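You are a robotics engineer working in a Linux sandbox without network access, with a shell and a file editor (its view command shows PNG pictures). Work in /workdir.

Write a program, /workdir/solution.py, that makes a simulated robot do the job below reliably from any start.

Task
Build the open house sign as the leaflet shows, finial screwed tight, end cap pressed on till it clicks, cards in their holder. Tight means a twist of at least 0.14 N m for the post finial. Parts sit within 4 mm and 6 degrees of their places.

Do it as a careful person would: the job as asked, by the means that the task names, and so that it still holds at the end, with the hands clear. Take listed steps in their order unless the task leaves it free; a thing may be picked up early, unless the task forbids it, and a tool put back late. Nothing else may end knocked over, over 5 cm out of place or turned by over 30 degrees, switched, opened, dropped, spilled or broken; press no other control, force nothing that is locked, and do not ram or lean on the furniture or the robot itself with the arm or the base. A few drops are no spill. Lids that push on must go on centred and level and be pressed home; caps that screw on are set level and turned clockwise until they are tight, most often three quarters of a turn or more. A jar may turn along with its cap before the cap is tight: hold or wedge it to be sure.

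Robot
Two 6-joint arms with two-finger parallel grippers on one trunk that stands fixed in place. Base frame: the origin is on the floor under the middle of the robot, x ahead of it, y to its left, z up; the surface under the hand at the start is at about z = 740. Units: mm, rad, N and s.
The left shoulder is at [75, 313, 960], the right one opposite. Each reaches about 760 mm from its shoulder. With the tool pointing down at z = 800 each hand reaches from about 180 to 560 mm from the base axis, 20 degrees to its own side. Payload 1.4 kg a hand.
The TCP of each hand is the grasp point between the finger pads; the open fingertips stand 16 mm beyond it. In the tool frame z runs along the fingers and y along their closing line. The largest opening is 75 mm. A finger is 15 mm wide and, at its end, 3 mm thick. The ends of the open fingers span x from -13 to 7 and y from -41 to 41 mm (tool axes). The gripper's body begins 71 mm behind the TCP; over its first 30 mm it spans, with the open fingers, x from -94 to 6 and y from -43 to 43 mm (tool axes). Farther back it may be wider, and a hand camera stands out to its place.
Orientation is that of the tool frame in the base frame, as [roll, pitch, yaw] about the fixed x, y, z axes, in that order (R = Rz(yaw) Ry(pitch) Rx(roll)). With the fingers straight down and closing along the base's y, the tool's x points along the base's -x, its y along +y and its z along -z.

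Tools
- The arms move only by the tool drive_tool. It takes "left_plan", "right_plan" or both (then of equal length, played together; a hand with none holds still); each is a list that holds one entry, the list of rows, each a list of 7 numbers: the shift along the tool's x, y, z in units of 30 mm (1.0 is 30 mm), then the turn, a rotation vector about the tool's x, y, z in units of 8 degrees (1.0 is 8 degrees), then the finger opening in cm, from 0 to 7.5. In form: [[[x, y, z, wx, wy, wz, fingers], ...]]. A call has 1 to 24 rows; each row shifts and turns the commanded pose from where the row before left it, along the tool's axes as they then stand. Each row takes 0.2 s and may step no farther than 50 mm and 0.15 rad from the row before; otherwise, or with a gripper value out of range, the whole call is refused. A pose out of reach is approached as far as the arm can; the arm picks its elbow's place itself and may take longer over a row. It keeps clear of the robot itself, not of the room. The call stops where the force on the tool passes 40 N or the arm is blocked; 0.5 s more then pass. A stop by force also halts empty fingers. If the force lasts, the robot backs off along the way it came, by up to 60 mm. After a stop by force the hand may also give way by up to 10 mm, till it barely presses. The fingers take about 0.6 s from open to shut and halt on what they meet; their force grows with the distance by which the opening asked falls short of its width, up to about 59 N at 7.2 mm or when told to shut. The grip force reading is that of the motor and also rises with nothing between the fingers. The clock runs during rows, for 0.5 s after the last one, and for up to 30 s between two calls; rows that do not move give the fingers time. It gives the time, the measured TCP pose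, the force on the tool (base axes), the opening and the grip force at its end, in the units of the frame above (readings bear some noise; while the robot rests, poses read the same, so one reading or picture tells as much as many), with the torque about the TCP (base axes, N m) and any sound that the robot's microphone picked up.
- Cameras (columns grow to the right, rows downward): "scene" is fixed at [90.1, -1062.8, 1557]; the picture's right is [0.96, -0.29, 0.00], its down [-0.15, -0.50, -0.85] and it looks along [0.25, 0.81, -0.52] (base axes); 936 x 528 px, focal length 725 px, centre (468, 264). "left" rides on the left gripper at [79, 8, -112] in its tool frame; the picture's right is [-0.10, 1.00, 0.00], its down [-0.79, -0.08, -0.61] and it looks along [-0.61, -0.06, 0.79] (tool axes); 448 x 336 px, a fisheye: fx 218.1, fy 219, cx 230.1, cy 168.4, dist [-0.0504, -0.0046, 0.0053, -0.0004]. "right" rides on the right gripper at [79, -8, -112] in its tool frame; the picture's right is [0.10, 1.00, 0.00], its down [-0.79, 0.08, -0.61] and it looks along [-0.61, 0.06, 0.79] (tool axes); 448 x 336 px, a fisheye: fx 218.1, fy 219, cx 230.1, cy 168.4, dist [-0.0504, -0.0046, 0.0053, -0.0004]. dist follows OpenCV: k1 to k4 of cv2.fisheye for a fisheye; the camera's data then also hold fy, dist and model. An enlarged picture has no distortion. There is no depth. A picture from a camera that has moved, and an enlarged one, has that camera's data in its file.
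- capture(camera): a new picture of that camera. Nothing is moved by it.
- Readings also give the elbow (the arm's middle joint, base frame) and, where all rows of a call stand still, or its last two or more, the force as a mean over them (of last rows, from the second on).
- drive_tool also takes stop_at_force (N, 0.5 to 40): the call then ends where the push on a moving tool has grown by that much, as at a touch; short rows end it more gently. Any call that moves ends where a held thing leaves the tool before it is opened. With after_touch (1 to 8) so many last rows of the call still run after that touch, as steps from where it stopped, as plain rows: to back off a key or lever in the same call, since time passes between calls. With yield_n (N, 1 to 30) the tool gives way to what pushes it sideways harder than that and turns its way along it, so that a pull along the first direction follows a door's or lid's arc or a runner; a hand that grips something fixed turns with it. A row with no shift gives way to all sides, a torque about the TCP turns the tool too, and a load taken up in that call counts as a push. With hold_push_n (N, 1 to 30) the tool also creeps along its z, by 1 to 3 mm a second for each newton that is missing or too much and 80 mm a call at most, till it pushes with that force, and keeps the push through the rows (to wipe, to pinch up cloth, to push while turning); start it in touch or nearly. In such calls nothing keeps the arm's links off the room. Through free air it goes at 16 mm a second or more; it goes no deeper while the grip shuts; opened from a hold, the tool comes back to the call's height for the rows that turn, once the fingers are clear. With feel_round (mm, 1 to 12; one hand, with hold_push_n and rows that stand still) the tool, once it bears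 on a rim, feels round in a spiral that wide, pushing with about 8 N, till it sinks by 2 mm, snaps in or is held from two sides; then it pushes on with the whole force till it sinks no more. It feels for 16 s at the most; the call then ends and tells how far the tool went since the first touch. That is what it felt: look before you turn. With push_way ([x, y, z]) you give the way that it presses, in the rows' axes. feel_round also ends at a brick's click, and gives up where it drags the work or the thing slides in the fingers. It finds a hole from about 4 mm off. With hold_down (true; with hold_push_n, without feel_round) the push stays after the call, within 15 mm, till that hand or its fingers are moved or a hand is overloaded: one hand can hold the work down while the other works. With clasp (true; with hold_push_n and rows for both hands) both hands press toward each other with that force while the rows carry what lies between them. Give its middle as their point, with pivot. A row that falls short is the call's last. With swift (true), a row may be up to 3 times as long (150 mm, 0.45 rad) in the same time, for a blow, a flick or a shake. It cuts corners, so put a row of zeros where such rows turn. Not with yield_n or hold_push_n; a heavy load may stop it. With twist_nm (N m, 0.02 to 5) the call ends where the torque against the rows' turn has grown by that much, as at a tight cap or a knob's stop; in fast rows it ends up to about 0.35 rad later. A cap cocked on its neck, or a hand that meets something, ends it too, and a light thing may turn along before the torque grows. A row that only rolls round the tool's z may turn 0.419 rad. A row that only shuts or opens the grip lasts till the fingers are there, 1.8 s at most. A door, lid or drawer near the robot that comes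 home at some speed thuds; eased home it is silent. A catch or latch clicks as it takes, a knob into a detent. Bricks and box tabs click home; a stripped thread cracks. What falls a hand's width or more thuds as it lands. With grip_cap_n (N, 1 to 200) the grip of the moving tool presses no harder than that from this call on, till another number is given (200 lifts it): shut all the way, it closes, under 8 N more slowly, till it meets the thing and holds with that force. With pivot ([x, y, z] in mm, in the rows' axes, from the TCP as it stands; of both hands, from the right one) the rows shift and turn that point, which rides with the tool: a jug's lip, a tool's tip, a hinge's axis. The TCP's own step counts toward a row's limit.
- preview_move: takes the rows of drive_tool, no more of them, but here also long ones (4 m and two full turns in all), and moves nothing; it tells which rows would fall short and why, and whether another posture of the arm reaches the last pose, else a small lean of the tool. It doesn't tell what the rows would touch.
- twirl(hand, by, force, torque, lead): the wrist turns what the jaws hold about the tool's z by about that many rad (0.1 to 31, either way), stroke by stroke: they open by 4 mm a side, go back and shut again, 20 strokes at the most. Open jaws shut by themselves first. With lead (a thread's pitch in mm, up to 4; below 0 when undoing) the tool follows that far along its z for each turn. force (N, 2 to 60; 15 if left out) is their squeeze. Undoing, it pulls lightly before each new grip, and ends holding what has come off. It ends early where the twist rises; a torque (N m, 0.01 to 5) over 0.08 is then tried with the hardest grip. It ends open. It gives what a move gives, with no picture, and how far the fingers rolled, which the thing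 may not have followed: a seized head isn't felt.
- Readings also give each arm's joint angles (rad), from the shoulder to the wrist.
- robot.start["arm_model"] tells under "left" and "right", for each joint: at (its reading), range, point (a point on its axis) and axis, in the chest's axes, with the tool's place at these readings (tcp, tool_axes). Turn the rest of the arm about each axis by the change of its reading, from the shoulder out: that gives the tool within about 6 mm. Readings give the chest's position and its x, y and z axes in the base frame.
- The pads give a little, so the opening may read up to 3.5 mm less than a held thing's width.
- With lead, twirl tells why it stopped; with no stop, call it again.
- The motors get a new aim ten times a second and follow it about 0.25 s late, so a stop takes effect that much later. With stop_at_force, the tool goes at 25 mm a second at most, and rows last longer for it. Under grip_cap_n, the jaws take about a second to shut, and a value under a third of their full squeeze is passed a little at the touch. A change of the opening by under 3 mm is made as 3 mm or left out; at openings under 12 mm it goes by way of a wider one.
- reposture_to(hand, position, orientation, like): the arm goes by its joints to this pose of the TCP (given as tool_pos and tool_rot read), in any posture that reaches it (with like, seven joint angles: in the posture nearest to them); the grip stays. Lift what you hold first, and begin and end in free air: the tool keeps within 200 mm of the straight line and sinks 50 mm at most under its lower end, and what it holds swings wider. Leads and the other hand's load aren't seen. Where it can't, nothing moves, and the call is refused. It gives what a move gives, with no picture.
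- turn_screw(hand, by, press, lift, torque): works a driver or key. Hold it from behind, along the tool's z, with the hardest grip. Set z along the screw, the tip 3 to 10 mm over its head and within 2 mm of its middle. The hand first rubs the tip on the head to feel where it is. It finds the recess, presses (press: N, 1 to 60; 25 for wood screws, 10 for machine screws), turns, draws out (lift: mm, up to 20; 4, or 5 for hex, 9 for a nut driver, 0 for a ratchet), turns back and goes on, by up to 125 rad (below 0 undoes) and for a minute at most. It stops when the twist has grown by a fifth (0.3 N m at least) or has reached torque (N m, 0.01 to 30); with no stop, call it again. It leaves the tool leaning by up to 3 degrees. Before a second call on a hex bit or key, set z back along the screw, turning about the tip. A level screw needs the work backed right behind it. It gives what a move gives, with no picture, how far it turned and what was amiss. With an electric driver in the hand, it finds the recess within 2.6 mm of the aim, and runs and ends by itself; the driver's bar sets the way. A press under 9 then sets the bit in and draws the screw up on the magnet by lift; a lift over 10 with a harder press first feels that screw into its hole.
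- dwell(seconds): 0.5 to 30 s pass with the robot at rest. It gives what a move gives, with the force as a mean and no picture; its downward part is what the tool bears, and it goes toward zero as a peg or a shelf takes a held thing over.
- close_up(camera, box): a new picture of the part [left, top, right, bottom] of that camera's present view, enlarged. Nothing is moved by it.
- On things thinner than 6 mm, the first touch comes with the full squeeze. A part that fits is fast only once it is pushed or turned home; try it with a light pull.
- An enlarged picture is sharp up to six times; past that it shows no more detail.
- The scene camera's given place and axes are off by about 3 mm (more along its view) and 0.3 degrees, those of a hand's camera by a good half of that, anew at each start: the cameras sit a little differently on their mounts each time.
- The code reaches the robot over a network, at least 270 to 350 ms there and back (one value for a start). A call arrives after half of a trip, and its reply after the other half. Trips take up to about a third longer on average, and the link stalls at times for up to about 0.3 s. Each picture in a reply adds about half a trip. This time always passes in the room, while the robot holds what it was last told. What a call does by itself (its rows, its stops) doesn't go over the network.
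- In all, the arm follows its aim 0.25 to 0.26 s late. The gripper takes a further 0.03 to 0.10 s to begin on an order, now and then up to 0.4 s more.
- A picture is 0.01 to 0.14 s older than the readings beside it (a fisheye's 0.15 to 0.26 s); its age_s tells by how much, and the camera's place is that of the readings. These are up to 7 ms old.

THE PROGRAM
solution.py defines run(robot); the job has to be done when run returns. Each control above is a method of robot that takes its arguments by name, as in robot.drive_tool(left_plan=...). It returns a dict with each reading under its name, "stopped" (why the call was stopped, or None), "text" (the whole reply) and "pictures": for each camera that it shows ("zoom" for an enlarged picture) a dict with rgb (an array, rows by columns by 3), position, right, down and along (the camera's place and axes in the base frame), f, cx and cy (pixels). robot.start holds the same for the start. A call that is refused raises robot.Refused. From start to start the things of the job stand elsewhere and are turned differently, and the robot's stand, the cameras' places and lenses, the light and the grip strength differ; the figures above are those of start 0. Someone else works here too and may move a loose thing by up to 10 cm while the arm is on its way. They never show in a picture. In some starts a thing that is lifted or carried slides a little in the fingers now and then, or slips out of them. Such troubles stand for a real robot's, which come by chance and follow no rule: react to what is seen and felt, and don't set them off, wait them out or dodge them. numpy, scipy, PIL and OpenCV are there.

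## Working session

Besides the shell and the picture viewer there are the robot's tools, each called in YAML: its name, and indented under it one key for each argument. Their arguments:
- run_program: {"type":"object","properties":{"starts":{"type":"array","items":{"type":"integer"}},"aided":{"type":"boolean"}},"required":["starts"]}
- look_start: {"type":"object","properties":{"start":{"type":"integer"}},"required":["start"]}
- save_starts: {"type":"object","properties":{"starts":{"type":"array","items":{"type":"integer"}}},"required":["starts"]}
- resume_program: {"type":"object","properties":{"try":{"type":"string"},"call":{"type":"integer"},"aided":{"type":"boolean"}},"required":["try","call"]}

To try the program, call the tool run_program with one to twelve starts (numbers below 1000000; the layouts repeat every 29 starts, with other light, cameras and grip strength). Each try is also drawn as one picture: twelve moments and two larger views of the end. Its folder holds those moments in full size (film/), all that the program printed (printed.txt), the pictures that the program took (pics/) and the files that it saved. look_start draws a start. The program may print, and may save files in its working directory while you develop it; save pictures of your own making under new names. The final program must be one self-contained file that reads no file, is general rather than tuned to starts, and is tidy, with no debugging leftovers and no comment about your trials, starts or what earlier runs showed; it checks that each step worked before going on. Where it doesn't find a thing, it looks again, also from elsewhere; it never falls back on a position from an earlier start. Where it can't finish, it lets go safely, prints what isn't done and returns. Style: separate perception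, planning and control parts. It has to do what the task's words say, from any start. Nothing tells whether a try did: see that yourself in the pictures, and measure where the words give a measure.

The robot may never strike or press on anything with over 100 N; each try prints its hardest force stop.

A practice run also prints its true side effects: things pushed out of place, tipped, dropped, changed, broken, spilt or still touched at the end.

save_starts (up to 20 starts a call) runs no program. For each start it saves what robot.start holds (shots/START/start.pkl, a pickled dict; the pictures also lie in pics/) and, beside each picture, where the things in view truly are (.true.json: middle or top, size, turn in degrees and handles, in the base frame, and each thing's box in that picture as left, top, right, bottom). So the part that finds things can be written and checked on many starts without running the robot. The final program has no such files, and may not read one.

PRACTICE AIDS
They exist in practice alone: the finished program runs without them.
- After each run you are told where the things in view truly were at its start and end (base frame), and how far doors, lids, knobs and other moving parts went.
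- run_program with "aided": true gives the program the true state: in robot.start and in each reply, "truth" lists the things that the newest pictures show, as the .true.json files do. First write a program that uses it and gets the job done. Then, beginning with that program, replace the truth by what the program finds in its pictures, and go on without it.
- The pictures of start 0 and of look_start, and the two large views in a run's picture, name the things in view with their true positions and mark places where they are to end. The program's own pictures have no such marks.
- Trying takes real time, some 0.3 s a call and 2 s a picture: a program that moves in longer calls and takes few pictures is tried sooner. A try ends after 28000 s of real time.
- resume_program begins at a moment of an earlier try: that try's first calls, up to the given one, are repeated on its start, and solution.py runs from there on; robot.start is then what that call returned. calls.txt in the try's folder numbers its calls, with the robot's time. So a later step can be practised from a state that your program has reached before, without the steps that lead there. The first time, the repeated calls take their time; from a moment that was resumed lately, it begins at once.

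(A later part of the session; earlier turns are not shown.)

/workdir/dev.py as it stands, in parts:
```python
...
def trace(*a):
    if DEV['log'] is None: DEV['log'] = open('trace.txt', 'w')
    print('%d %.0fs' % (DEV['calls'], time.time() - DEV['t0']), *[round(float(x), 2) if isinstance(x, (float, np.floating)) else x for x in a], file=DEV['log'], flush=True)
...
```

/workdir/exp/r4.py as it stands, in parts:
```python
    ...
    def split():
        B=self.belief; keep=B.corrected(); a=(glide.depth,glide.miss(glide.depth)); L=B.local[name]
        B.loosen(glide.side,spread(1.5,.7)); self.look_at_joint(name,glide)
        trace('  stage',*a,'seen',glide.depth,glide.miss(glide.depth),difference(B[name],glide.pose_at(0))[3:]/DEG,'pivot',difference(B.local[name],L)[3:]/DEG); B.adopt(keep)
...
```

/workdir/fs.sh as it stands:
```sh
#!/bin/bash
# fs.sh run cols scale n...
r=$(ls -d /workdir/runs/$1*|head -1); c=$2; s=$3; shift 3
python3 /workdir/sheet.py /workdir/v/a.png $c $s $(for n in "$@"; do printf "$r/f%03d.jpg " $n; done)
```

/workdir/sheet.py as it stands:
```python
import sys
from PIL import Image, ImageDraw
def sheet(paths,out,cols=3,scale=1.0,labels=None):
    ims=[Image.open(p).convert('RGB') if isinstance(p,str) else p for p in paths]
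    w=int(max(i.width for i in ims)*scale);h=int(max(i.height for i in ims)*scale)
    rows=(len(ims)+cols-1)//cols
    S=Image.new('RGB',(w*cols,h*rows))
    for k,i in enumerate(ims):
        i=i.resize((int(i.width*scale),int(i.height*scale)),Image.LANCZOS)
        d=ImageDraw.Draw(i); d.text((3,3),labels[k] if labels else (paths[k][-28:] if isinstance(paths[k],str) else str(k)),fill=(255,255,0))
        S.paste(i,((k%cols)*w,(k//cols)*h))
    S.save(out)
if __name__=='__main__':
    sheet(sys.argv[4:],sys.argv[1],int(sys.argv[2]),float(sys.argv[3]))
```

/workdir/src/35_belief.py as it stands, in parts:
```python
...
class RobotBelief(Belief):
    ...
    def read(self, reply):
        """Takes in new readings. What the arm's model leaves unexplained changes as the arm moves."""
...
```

View /workdir/runs/039_start0/film.png

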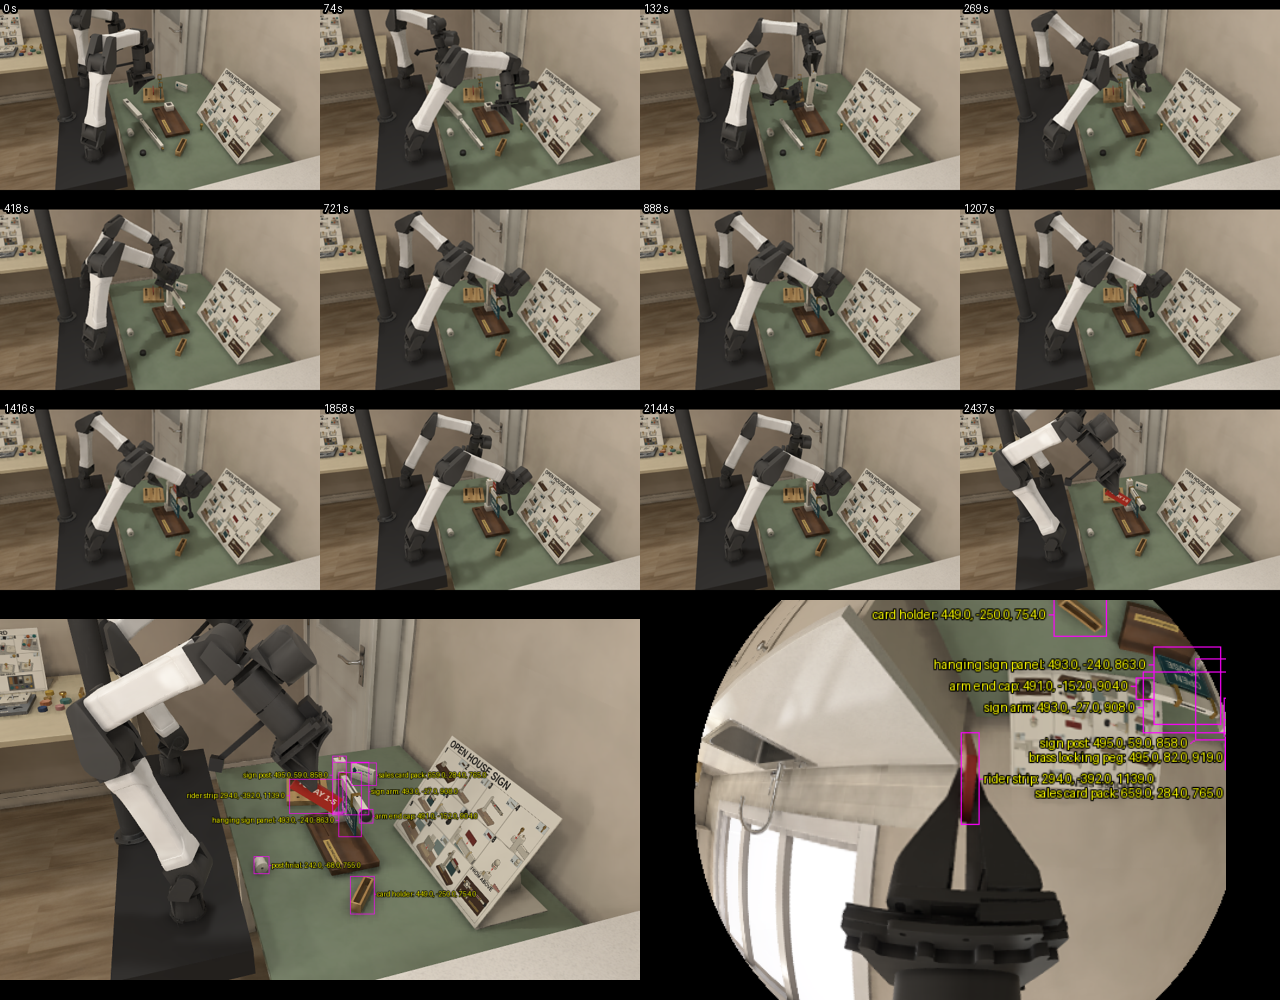

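```bash
cd /workdir && awk '/MOVE panel place/{f=1} f{print} /PLACED panel/{exit}' runs/039_start0/trace.txt | cut -c1-170 | sed -E 's/ +/ /g' | grep -v -E '^[0-9]+ [0-9]+s (steer|fit#[0-9]+ base)' | tail -22; sed -n 426,470p runs/039_start0/trace.txt | cut -c1-150 | sed -E 's/ +/ /g' | grep -v steer; ./fs.sh 039_start0 1 0.6 139 149 157 
```

```text
347 685s press 56.36 1.5 0 -> 57.51 [ 0.69 -0.04 3.67] [-0.04 0.19 -0. ] [5.4, -1.4, 0.1]
348 688s press 69.51 1.5 0 -> 71.85 [ 0.45 -0.05 3.99] [-0.13 0.15 -0.04] [5.8, -2.7, -0.4]
349 691s press 83.85 1.5 0 -> 85.53 [ 0.44 -0.05 3.79] [-0.28 0.16 -0.26] [5.6, -1.4, 0.8]
350 693s press 90.0 1.5 0 -> 91.26 [ 0.84 -0.04 3.61] [-0.32 0.04 -0.16] [5.9, -2.1, 0.2]
354 698s fit#131 panel n299 f52 w35 moved 0.3mm 0.2deg
354 698s seen 89.98 [-0.47 -0.04 1.54] [-0.28 0.57 -0.69]
361 710s fit#133 panel n293 f50 w34 moved 0.4mm 0.1deg
361 710s seen 95.46 [ 0.44 -0.06 3.21] [-1.32 0.08 -0.23]
364 716s press 107.0 1 0 -> 108.97 [-0.25 -0.01 0.1 ] [-0.31 0.12 -0.12] [2.9, 0.1, 1.2]
365 722s press 112.97 2.5 1.5 -> 116.1 [-0.43 -0.06 2.05] [ 0.16 -0.26 -0.04] [-3.9, -0.5, 0.6]
369 728s fit#135 panel n256 f48 w33 moved 0.2mm 0.2deg
369 728s seen 115.39 [-0.38 -0.04 1.14] [ 0.13 0.25 -0.07]
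369 728s ENTERED panel 0
370 732s press 127.87 1.5 0 -> 128.53 [ 0.23 -0.02 1.43] [ 0.14 -0.29 0.11] [4.4, -1.0, 0.2]
371 736s press 140.53 1.5 0 -> 142.52 [-1.02 -0.06 1.03] [ 0.19 0.08 -0.2 ] [-2.5, -0.3, 0.6]
372 740s press 154.52 1.5 0 -> 156.35 [-1.23 -0.03 -0.65] [ 0.12 0.26 -0.32] [3.1, -0.6, -0.5]
376 746s fit#137 panel n235 f47 w30 moved 0.3mm 0.2deg
376 746s seen 156.5 [ 0.7 0.02 -0.08] [-0.5 0.93 0.03]
377 749s released at [-1.74 -3.81 -0.51 -0.7 -0.6 0.35]
384 758s fit#139 panel n346 f49 w31 moved 1.3mm 0.4deg
384 758s checkpoint panel place
384 758s PLACED panel -0.69 0.63 0.37
493 971s MOVE rider place right 0.56 
495 980s checkpoint rider lined up
499 985s fit#168 base+++++ n718 f57 w49 moved 2.4mm 0.5deg
499 985s fit#169 rider n279 f49 w27 moved 0.9mm 1.1deg
499 985s seen -12.33 [ 4.47 -1.65 -0.08] [ 1.29 -1.34 -0.29]
507 997s fit#170 base+++++ n961 f64 w55 moved 3.0mm 0.2deg
507 997s fit#171 rider n371 f52 w39 moved 0.8mm 0.9deg
507 997s seen -3.27 [0.08 0.83 0.03] [-0.52 0.41 0.81]
510 1009s edge [-42. 2.5 -0. ] -> 0.77 [1.6 2.64 0.1 ]
511 1015s press 4.77 2.5 1.5 -> 0.99 [0.08 3.12 0.11] [ 0.9 -0.74 0.46] [-4.7, 0.5, 1.3]
515 1022s fit#172 base+++++ n723 f57 w53 moved 1.5mm 0.4deg
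515 1022s fit#173 rider n205 f61 w40 moved 1.2mm 0.4deg
515 1022s seen -0.56 [2.97 2.75 0.13] [ 0.35 -0.78 1.36]
525 1039s fit#174 base+++++ n988 f63 w56 moved 1.2mm 0.2deg
525 1039s fit#175 rider n371 f61 w49 moved 0.8mm 0.5deg
525 1040s seen -10.09 [-0.51 1.7 0.05] [ 0.51 -0.26 -0.41]
530 1055s edge [-42. 2.5 -0. ] -> 2.82 [5.23 1.37 0.07]
531 1061s press 6.82 2.5 1.5 -> 2.57 [3.78 0.81 0.05] [ 1.23 -1.23 0.45] [-3.5, 0.0, 3.2]
535 1067s fit#176 base+++++ n716 f66 w55 moved 1.1mm 0.5deg
535 1068s fit#177 rider n192 f56 w26 moved 0.9mm 0.3deg
535 1068s seen -0.07 [2.58 0.21 0.02] [ 0.14 -1.17 -0.27]
544 1084s fit#178 base+++++ n748 f66 w52 moved 1.1mm 0.3deg
544 1084s fit#179 rider n273 f66 w51 moved 0.1mm 0.5deg
544 1084s seen -6.31 [ 0.42 -0.34 -0.01] [ 1.95 -0.06 -0.2 ]
547 1098s edge [-42. -2.5 -0. ] -> 0.7 [2.31 2.63 0.09]
548 1105s press 4.7 2.5 1.5 -> 0.04 [1.52 1.67 0.06] [ 1.28 -1.01 0.51] [-5.5, 0.3, 3.1]
552 1111s fit#180 base+++++ n664 f51 w48 moved 2.7mm 0.8deg
552 1111s fit#181 rider n233 f56 w40 moved 0.7mm 0.5deg
552 1111s seen -2.57 [2.08 2.58 0.11] [-0.26 -0.83 0.19]
```

View /workdir/v/a.png

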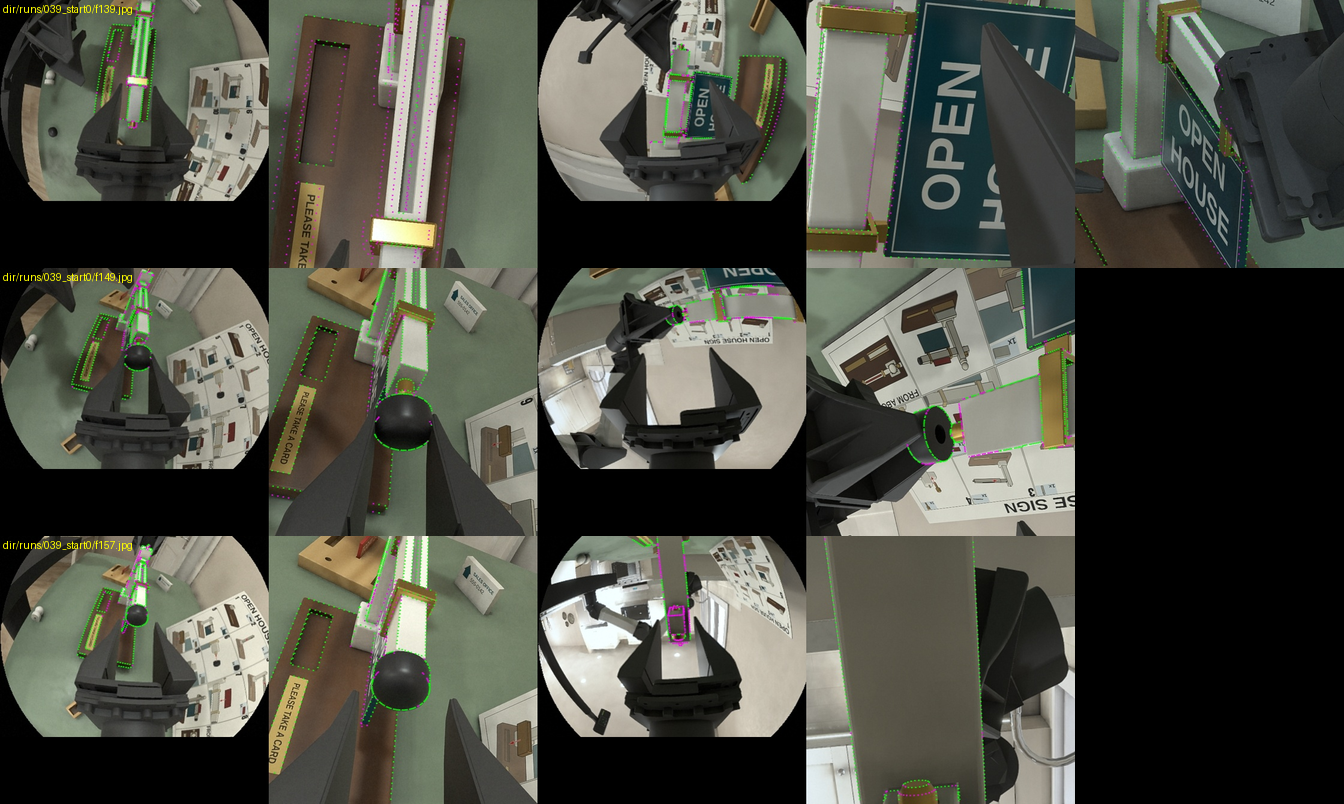

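```bash
cd /workdir && sed -n 430,446p runs/039_start0/trace.txt | cut -c1-150 | sed -E 's/ +/ /g'; ./fs.sh 039_start0 1 0.75 171 173 177 
```

```text
499 985s seen -12.33 [ 4.47 -1.65 -0.08] [ 1.29 -1.34 -0.29]
501 990s steer -11.0 [-0.64 -1.62 -1.56] [-0.57 0.6 0.08]
502 991s steer -8.0 [-0.18 -0.32 -3. ] [-0.32 0.15 0.01]
507 997s fit#170 base+++++ n961 f64 w55 moved 3.0mm 0.2deg
507 997s fit#171 rider n371 f52 w39 moved 0.8mm 0.9deg
507 997s seen -3.27 [0.08 0.83 0.03] [-0.52 0.41 0.81]
508 1000s steer -5.0 [ 0.12 -0.04 -1.53] [-0.41 0.26 0.21]
509 1001s steer -2.5 [ 1.02 0.08 -0.42] [-0.32 -0.01 0.16]
510 1009s edge [-42. 2.5 -0. ] -> 0.77 [1.6 2.64 0.1 ]
511 1015s press 4.77 2.5 1.5 -> 0.99 [0.08 3.12 0.11] [ 0.9 -0.74 0.46] [-4.7, 0.5, 1.3]
515 1022s fit#172 base+++++ n723 f57 w53 moved 1.5mm 0.4deg
515 1022s fit#173 rider n205 f61 w40 moved 1.2mm 0.4deg
515 1022s seen -0.56 [2.97 2.75 0.13] [ 0.35 -0.78 1.36]
519 1031s steer -11.0 [-1.23 1.39 1.81] [ 0.2 0.37 -0.14]
520 1033s steer -8.0 [0.18 1.03 3.1 ] [ 0.26 -0.02 -0.16]
525 1039s fit#174 base+++++ n988 f63 w56 moved 1.2mm 0.2deg
525 1039s fit#175 rider n371 f61 w49 moved 0.8mm 0.5deg
```

View /workdir/v/a.png

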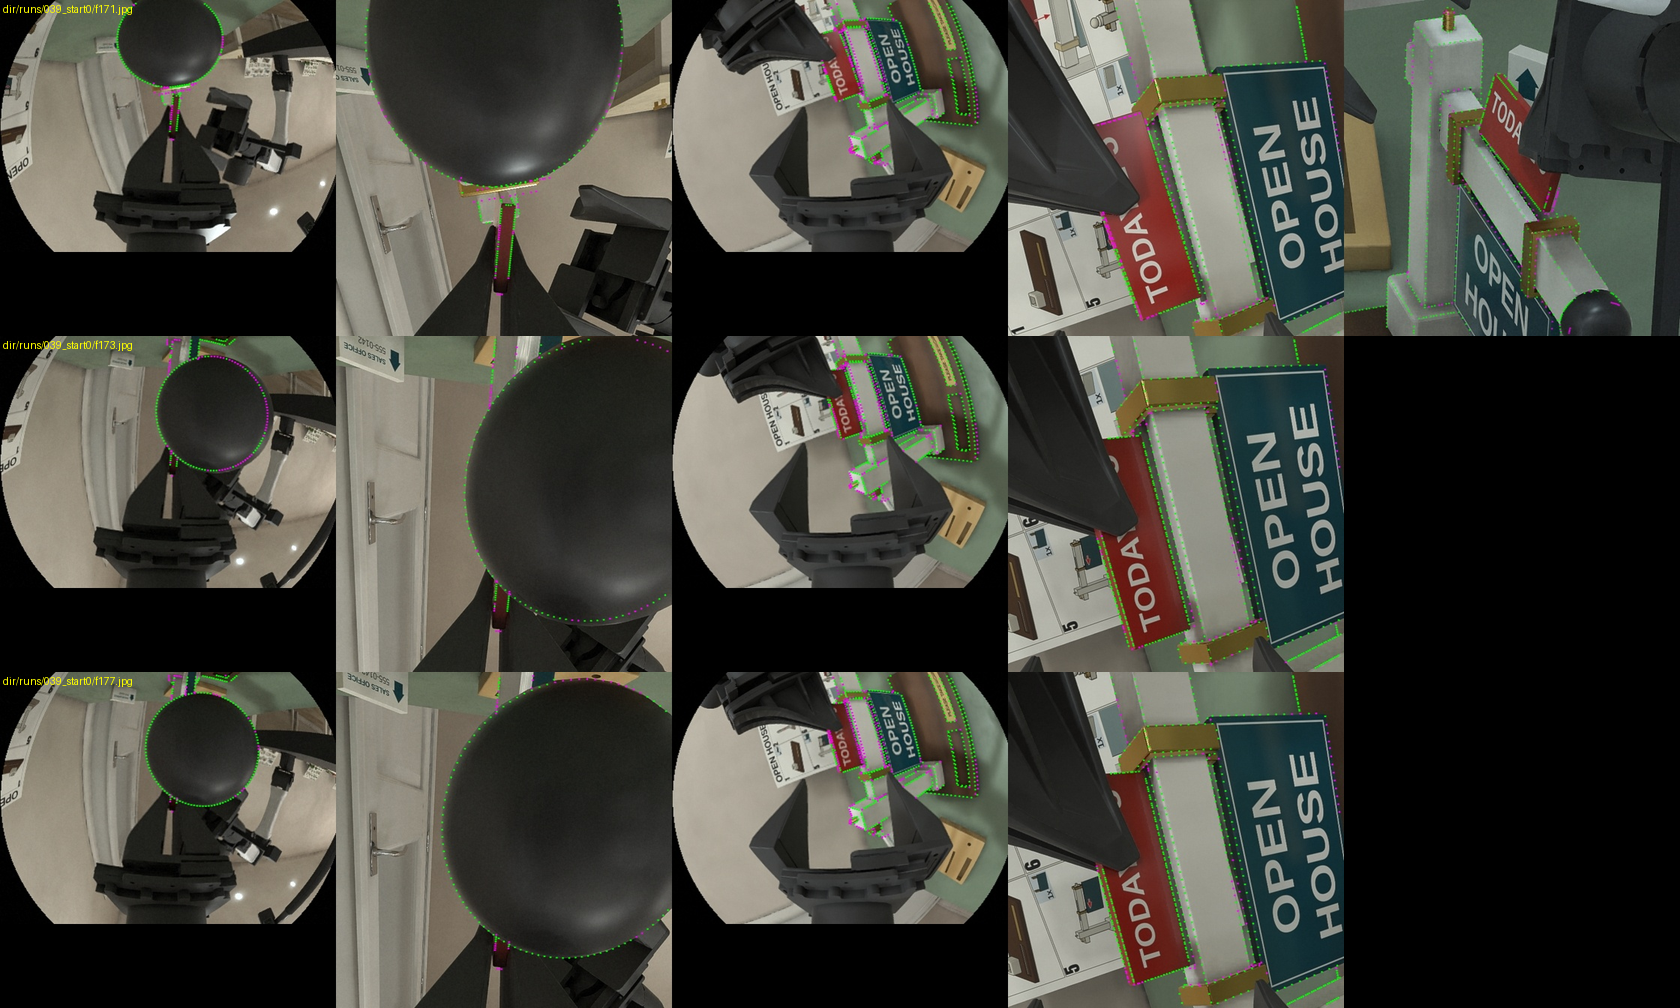

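```bash
cd /workdir && sed -n 426,572p runs/039_start0/trace.txt | grep -E "edge|press" | cut -d' ' -f3- | sed -E 's/ +/ /g' | cut -c1-70 | paste - - ; python3 - <<'E'
import cv2,numpy as np
ims=[cv2.imread(f'/workdir/runs/039_start0/f{n:03d}.jpg')[:,448*3:448*4] for n in range(173,213,4)]
cv2.imwrite('/workdir/v/a.png',cv2.resize(np.vstack([np.hstack(ims[:5]),np.hstack(ims[5:])]),None,fx=.6,fy=.6,interpolation=cv2.INTER_AREA))
E
for s in 1 2 3 5 7 13; do echo "s$s: $(grep -E 'ENTERED' runs/039_start$s/trace.txt | cut -d' ' -f4- | tr '\n' ',')"; done
```

```text
edge [-42. 2.5 -0. ] -> 0.77 [1.6 2.64 0.1 ]	press 4.77 2.5 1.5 -> 0.99 [0.08 3.12 0.11] [ 0.9 -0.74 0.46] [-4.7, 0
edge [-42. 2.5 -0. ] -> 2.82 [5.23 1.37 0.07]	press 6.82 2.5 1.5 -> 2.57 [3.78 0.81 0.05] [ 1.23 -1.23 0.45] [-3.5, 
edge [-42. -2.5 -0. ] -> 0.7 [2.31 2.63 0.09]	press 4.7 2.5 1.5 -> 0.04 [1.52 1.67 0.06] [ 1.28 -1.01 0.51] [-5.5, 0
edge [-42. -2.5 -0. ] -> 1.03 [1.15 2.69 0.08]	press 5.03 2.5 1.5 -> 0.18 [1.87 2.23 0.07] [ 1.65 -1.34 0.72] [-3.9, 
press 3.0 1 0 -> -0.52 [0.24 0.95 0.03] [ 0.79 -0.38 0.33] [1.3, -2.5,	press 3.48 2.5 1.5 -> 1.03 [0.83 1.35 0.04] [ 1.02 -0.53 0.33] [-2.6, 
edge [42. 2.5 -0. ] -> 1.35 [0.36 1.85 0.05]	press 5.35 2.5 1.5 -> 0.75 [0.33 2.56 0.07] [ 1.37 -0.74 0.48] [-5.2, 
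edge [42. -2.5 -0. ] -> 1.86 [1.36 2.01 0.05]	press 5.86 2.5 1.5 -> 1.21 [1.33 2.55 0.07] [ 1.38 -0.76 0.7 ] [-4.9, 
edge [42. -2.5 -0. ] -> 2.28 [1.07 1.07 0.03]	press 6.28 2.5 1.5 -> 0.7 [2.13 1.09 0.03] [ 1.12 -1.61 0.45] [-4.3, -
edge [-42. 2.5 -0. ] -> 1.27 [4.08 1.43 0.04]	press 5.27 2.5 1.5 -> 0.54 [1.74 1.81 0.05] [ 1.3 -1.33 0.64] [-4.3, 0
press 3.0 1 1 -> -0.55 [0.4 0.59 0.02] [ 0.91 -0.98 0.36] [-3.1, 0.1, 	press 3.45 2.5 1.5 -> -0.28 [ 1.04 -0.11 0. ] [ 0.87 -0.99 0.49] [2.5,
s1: post 2,arm 0,peg 2,panel 0,panel 0,cap 0,rider 0,finial 0,holder 0,cards 0,
s2: post 0,arm 1,arm 0,peg 2,panel 0,panel 0,cap 0,rider 1,finial 0,holder 0,cards 0,
s3: post 2,arm 0,peg 4,panel 0,panel 0,cap 0,cap 0,cap 0,cap 0,rider 4,finial 0,holder 0,cards 0,
s5: post 0,arm 0,peg 1,panel 0,panel 0,cap 0,rider 0,finial 0,holder 0,cards 0,
s7: post 2,arm 0,peg 1,panel 0,panel 0,cap 0,cap 0,rider 0,finial 0,holder 0,cards 0,
s13: post 0,arm 0,arm 1,peg 2,panel 0,panel 0,cap 0,rider 0,finial 0,holder 0,cards 0,
```

View /workdir/v/a.png

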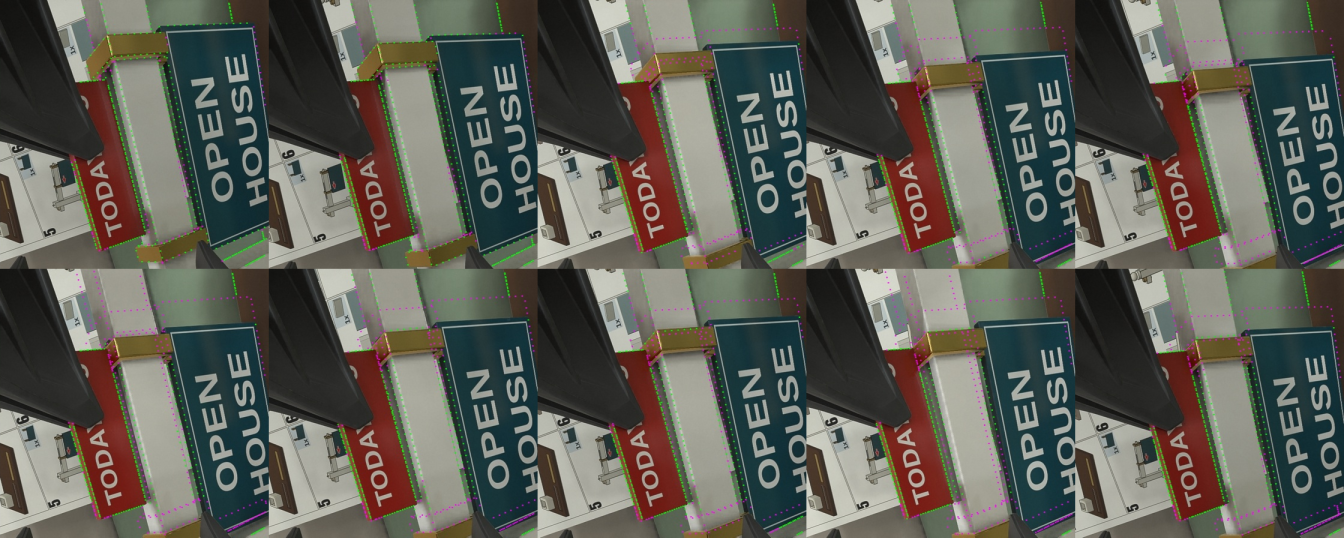

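```bash
cd /workdir && ls runs/039_start5/ | grep -v -E '^(f[0-9]|cp_)'; ls runs/039_start5/pics | tail -4; ls runs/039_start5/film | head -3; tail -2 runs/039_start5/calls.txt | cut -c1-200; awk '/MOVE finial place/{f=1} f{print} /MOVE holder/{exit}' runs/039_start5/trace.txt | grep -E "height|stroke|TROUBLE|turn|PLACED" | cut -d' ' -f3- | cut -c1-48 | tr '\n' ';' | cut -c1-3500
```

```text
calls.txt
film
film.png
pics
printed.txt
solution.py
trace.txt
989_right.json
989_right.png
990_zoom.json
990_zoom.png
00_0s.png
01_46s.png
02_126s.png
1262 2136.6 s drive_tool
1263 2140.4 s drive_tool
PLACED finial 6.06 0.14 0.14;stroke left 4.29 100.0 [-0.94 -0.   -0.34  9.  ];height 6.28 154.0 -94.0;height 6.36 154.0 -94.0;turn 1 100.0 0 ;turn 2 100.0 0 ;turn 3 100.0 0 ;height 5.55 -105.0 -94.0;turn 4 100.0 0 ;turn 5 100.0 0 ;turn 6 100.0 0 ;height 4.84 -18.0 -94.0;turn 7 100.0 0 ;turn 8 100.0 0 ;turn 9 100.0 0 ;height 4.0 72.0 -94.0;turn 10 100.0 0 ;turn 11 100.0 0 ;turn 12 100.0 0 ;height 3.21 162.0 -94.0;turn 13 100.0 0 ;turn 14 100.0 0 ;turn 15 100.0 0 ;height 2.41 -108.0 -94.0;turn 16 100.0 0 ;turn 17 100.0 0 ;turn 18 100.0 0 ;height 1.71 -18.0 -94.0;turn 19 100.0 0 ;turn 20 100.0 0 ;turn 21 100.0 0 ;height 0.96 72.0 -94.0;turn 22 100.0 0 ;turn 23 26.67 0 and): the torque grew by the amo;turn 24 100.0 0 ;height 0.49 -132.0 -94.0;turn 25 100.0 0 ;turn 26 20.0 0 and): the torque grew by the amou;turn 27 20.0 0 and): the torque grew by the amou;height 0.28 154.0 -94.0;turn 28 20.0 0 and): the torque grew by the amou;turn 29 20.0 0 and): the torque grew by the amou;turn 30 20.0 0 and): the torque grew by the amou;height 0.22 154.0 -94.0;turn 31 20.0 0 and): the torque grew by the amou;turn 32 20.0 0 and): the torque grew by the amou;turn 33 20.0 0 and): the torque grew by the amou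;height 0.2 154.0 -94.0;turn 34 20.0 0 and): the torque grew by the amou;turn 35 20.0 0 and): the torque grew by the amou;turn 36 20.0 0 and): the torque grew by the amou;height 0.23 154.0 -94.0;turn 37 20.0 0 and): the torque grew by the amou;turn 38 20.0 0 and): the torque grew by the amou;turn 39 20.0 0 and): the torque grew by the amou;height 0.19 154.0 -94.0;turn 40 20.0 0 and): the torque grew by the amou;turn 41 20.0 0 and): the torque grew by the amou;turn 42 20.0 0 and): the torque grew by the amou;height 0.2 154.0 -94.0;turn 43 20.0 0 and): the torque grew by the amou;turn 44 20.0 0 and): the torque grew by the amou;turn 45 20.0 0 and): the torque grew by the amou;height 0.2 154.0 -94.0;turn 46 20.0 0 and): the torque grew by the amou;turn 47 20.0 0 and): the torque grew by the amou;turn 48 20.0 0 and): the torque grew by the amou;height 0.25 154.0 -94.0;turn 49 20.0 0 and): the torque grew by the amou;turn 50 20.0 0 and): the torque grew by the amou;turn 51 20.0 0 and): the torque grew by the amou;height 0.16 154.0 -94.0;turn 52 20.0 0 and): the torque grew by the amou;turn 53 20.0 0 and): the torque grew by the amou;turn 54 20.0 0 and): the torque grew by the amou;height 0.25 154.0 -94.0;turn 55 20.0 0 and): the torque grew by the amou;turn 56 20.0 0 and): the torque grew by the amou;TROUBLE the finial doesn't get tight;stroke left 5.4 100.0 [-0.98 -0.   -0.17  9.  ];height 0.36 154.0 -94.0;height 0.16 154.0 -94.0;turn 1 20.0 0 and): the torque grew by the amoun;turn 2 20.0 0 and): the torque grew by the amoun;turn 3 20.0 0 and): the torque grew by the amoun;height 0.19 154.0 -94.0;turn 4 20.0 0 and): the torque grew by the amoun;turn 5 20.0 0 and): the torque grew by the amoun;turn 6 20.0 0 and): the torque grew by the amoun;height 0.17 154.0 -94.0;turn 7 20.0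 0 and): the torque grew by the amoun;turn 8 13.33 1 nd): the torque grew by the amoun;turn 9 20.0 0 and): the torque grew by the amoun;height 0.2 154.0 -94.0;turn 10 13.33 1 and): the torque grew by the amo;turn 11 13.33 2 and): the torque grew by the amo;turn 12 20.0 0 and): the torque grew by the amou;height 0.18 154.0 -94.0;turn 13 20.0 0 and): the torque grew by the amou;turn 14 13.33 1 and): the torque grew by the amo;turn 15 13.33 2 and): the torque grew by the amo;height 0.14 154
```

```bash
cd /workdir && grep -E "PLACED|MOVE|stroke" runs/039_start5/trace.txt | tail -14 | cut -c1-60; python3 - <<'E'
import re,cv2,numpy as np,glob,json
r='/workdir/runs/039_start5'
L=open(r+'/trace.txt').read().split('\n')
for i,l in enumerate(L):
    if 'PLACED' in l: print(L[i-2][:60])
E
```

```text
559 1140s MOVE rider place right 0.77  
592 1206s PLACED rider 0.26 0.59 0.68
592 1207s MOVE finial take right 3.81  
609 1227s MOVE finial place right 1.31  
651 1307s PLACED finial 6.06 0.14 0.14
651 1307s stroke left 4.29 100.0 [-0.94 -0.   -0.34  9.  ]
1017 2522s stroke left 5.4 100.0 [-0.98 -0.   -0.17  9.  ]
1136 2759s MOVE holder take right 11.87  
1152 2776s MOVE holder hand over right 10.5  
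1176 2820s MOVE holder place left 1.84  
1210 2892s PLACED holder 0.03 0.46 0.19
1210 2892s MOVE cards take left 9.29  
1225 2911s MOVE cards place left 3.28  
1260 2984s PLACED cards 0.15 1.12 0.25
100 339s fit#57 post n456 f71 w58 moved 0.5mm 0.1deg
157 455s fit#75 arm n311 f81 w54 moved 2.6mm 1.1deg
345 748s fit#133 peg n221 f60 w49 moved 2.2mm 0.8deg
449 936s fit#161 panel n318 f58 w40 moved 2.5mm 1.0deg
521 1079s fit#179 cap n267 f63 w41 moved 0.6mm 0.9deg
592 1206s fit#199 rider n198 f64 w48 moved 0.7mm 0.7deg
651 1306s fit#215 finial n392 f68 w41 moved 6.2mm 0.2deg
1210 2892s fit#269 holder n363 f70 w52 moved 0.5mm 0.2deg
1260 2983s fit#285 cards n317 f67 w33 moved 1.1mm 0.3deg
```

View /workdir/runs/039_start5/film.png

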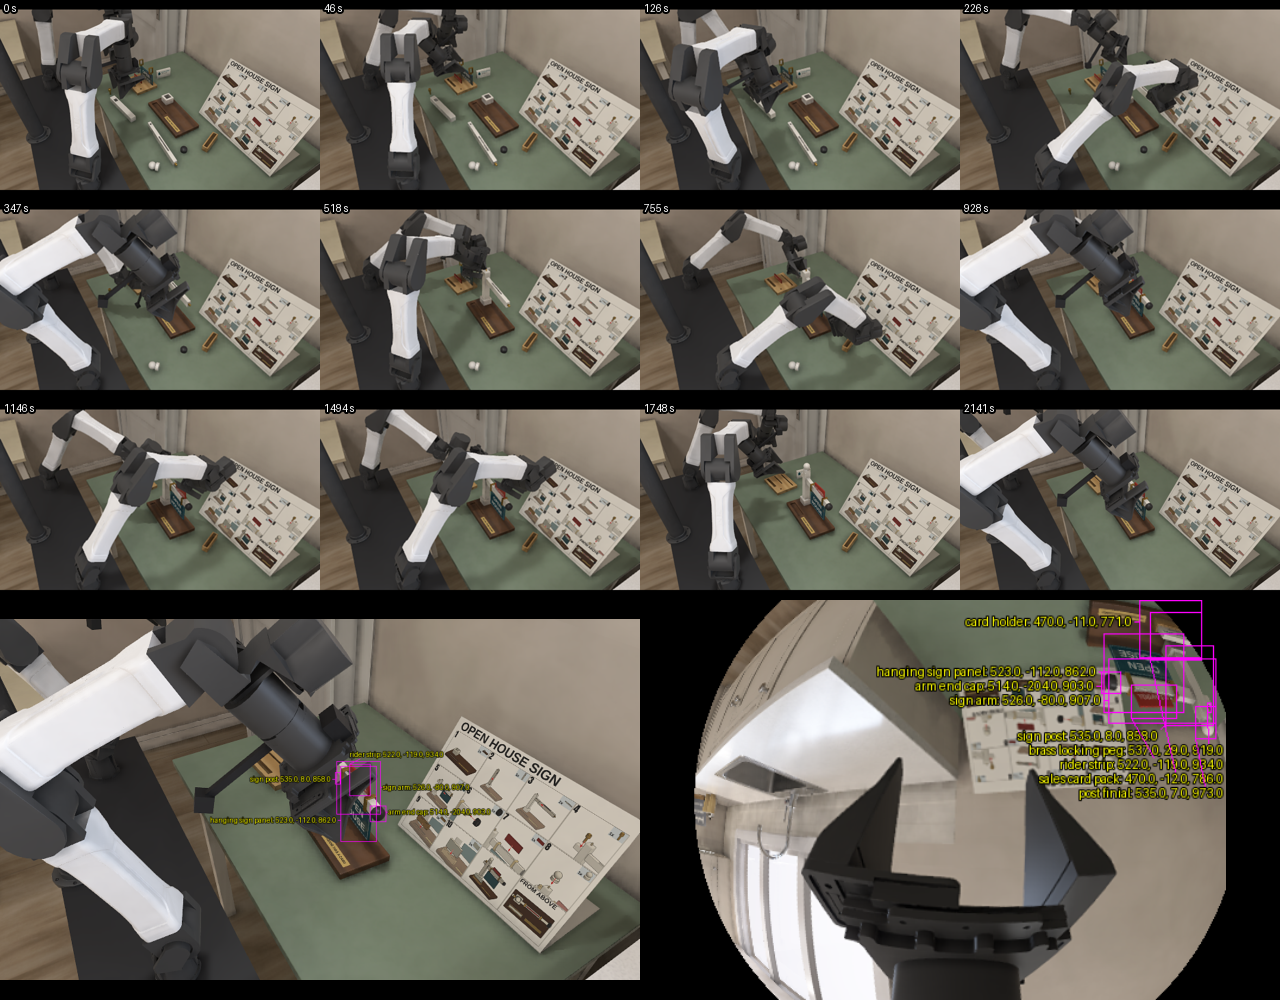

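```bash
cd /workdir && grep -n -E "fit#(21[5-9]|2[2-4][0-9]|25[0-5]) " runs/039_start5/trace.txt | cut -d' ' -f1,3- | cut -c1-40 | tr '\n' ';' | cut -c1-1500; ./fs.sh 039_start5 1 0.55 215 217 220 226 
```

```text
533:651 fit#215 finial n392 f68 w41 move;537:658 fit#216 base+++++++ n1269 f65 w5;543:666 fit#217 base+++++++ n1199 f62 w5;549:683 fit#218 base+++++++ n1127 f40 w5;554:699 fit#219 base+++++++ n1133 f39 w5;559:715 fit#220 base+++++++ n1161 f38 w5;564:731 fit#221 base+++++++ n1141 f40 w5;569:747 fit#222 base+++++++ n1135 f41 w5;574:763 fit#223 base+++++++ n1146 f40 w5;579:780 fit#224 base+++++++ n1145 f40 w5;585:799 fit#225 base+++++++ n1121 f42 w5;592:818 fit#226 base+++++++ n1112 f40 w4;600:837 fit#227 base+++++++ n1107 f41 w5;608:856 fit#228 base+++++++ n1107 f40 w5;616:875 fit#229 base+++++++ n1112 f41 w5;624:894 fit#230 base+++++++ n1090 f42 w5;632:913 fit#231 base+++++++ n1075 f43 w5;640:932 fit#232 base+++++++ n1088 f43 w5;648:951 fit#233 base+++++++ n1085 f44 w5;656:970 fit#234 base+++++++ n1096 f44 w5;664:989 fit#235 base+++++++ n1077 f43 w5;673:1010 fit#236 base n369 f76 w65 moved;674:1010 fit#237 base+++++++ n13 f45 w37;675:1010 fit#238 base+++++++ n378 f51 w5;676:1012 fit#239 rack n455 f68 w49 moved;677:1013 fit#240 leaflet n390 f58 w28 mo;678:1015 fit#241 holder n244 f61 w27 mov;679:1017 fit#242 cards n375 f84 w70 move;684:1026 fit#243 base+++++++ n1187 f47 w;689:1033 fit#244 base+++++++ n1069 f42 w;700:1055 fit#245 base+++++++ n1065 f45 w;708:1074 fit#246 base+++++++ n1061 f45 w;716:1093 fit#247 base+++++++ n1060 f45 w;724:1112 fit#248 base+++++++ n1070 f44 w;732:1131 fit#249 base+++++++ n1050 f44 w;739:1139 fit#250 base+++++++ n324 f44 w3;740:1139 fit#251 holder Traceback (most recent call last):
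  File "/workdir/sheet.py", line 14, in <module>
    sheet(sys.argv[4:],sys.argv[1],int(sys.argv[2]),float(sys.argv[3]))
    ~~~~~^^^^^^^^^^^^^^^^^^^^^^^^^^^^^^^^^^^^^^^^^^^^^^^^^^^^^^^^^^^^^^
  File "/workdir/sheet.py", line 4, in sheet
    ims=[Image.open(p).convert('RGB') if isinstance(p,str) else p for p in paths]
         ~~~~~~~~~~^^^
    fp = builtins.open(filename, "rb")
FileNotFoundError: [Errno 2] No such file or directory: '/workdir/runs/039_start5/f217.jpg'
```

View /workdir/v/a.png

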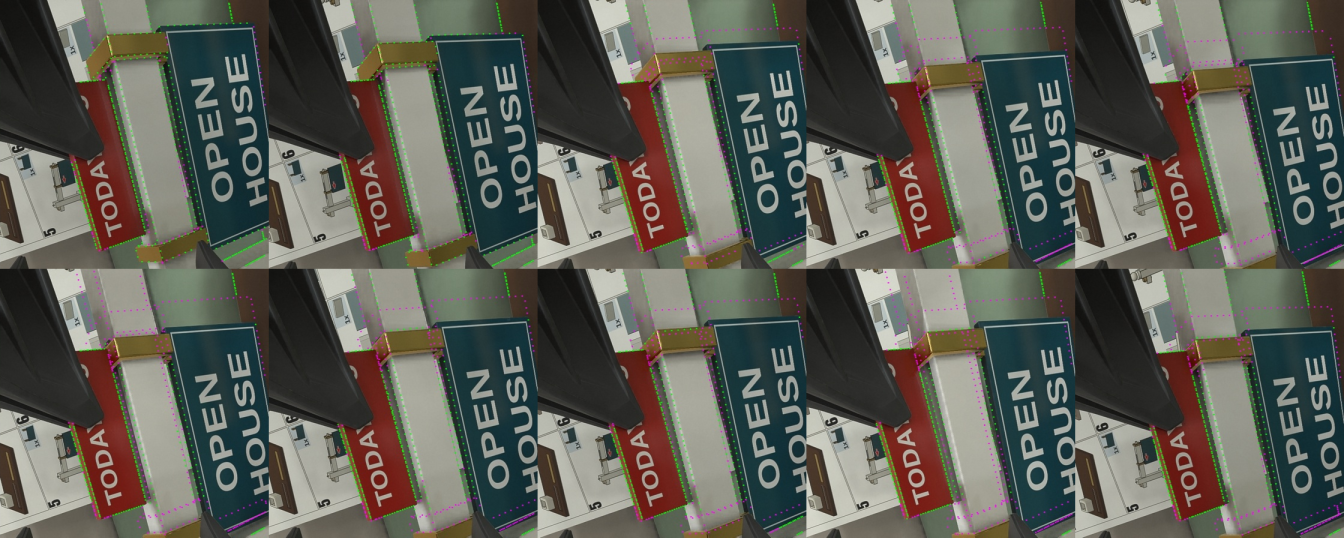

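```bash
cd /workdir && ./fs.sh 039_start5 1 0.6 215 218 226; sed -n 538,549p runs/039_start5/trace.txt | cut -c1-120; sed -n 660,684p runs/039_start5/calls.txt | tr '\n' ';'
```

```text
658 1320s height 6.28 154.0 -94.0
659 1321s steer -30.0 [ 0.69 -2.5   2.72] [-0.55 -0.37  0.35]
660 1321s steer -30.0 [-0.68  0.   -1.65] [0.07 0.26 0.21]
661 1322s steer -16 [-1.05  1.93 -1.33] [0.08 0.19 0.51]
662 1323s steer -6 [-1.76 -0.08 -2.35] [0.24 0.27 0.1 ]
666 1326s fit#217 base+++++++ n1199 f62 w51 moved 1.9mm 0.2deg
666 1326s height 6.36 154.0 -94.0
667 1327s steer 0 [0.42 0.84 0.49] [-0.   -0.37  0.21]
669 1335s turn 1 100.0 0 
673 1349s turn 2 100.0 0 
677 1364s turn 3 100.0 0 
683 1374s fit#218 base+++++++ n1127 f40 w51 moved 4.1mm 0.3deg
660 942.5 s drive_tool;661 943.9 s drive_tool;662 945.3 s drive_tool;663 945.6 s capture;664 946.1 s close_up;665 946.6 s capture;666 947.1 s close_up;667 948.9 s drive_tool;668 951.3 s drive_tool;669 955.1 s drive_tool;670 957.2 s drive_tool;671 961.4 s drive_tool;672 963.8 s drive_tool;673 968.0 s drive_tool;674 970.0 s drive_tool;675 974.2 s drive_tool;676 977.1 s drive_tool;677 981.1 s drive_tool;678 983.1 s drive_tool;679 987.6 s drive_tool;680 987.9 s capture;681 988.4 s close_up;682 988.8 s capture;683 989.3 s close_up;684 993.1 s drive_tool;
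```

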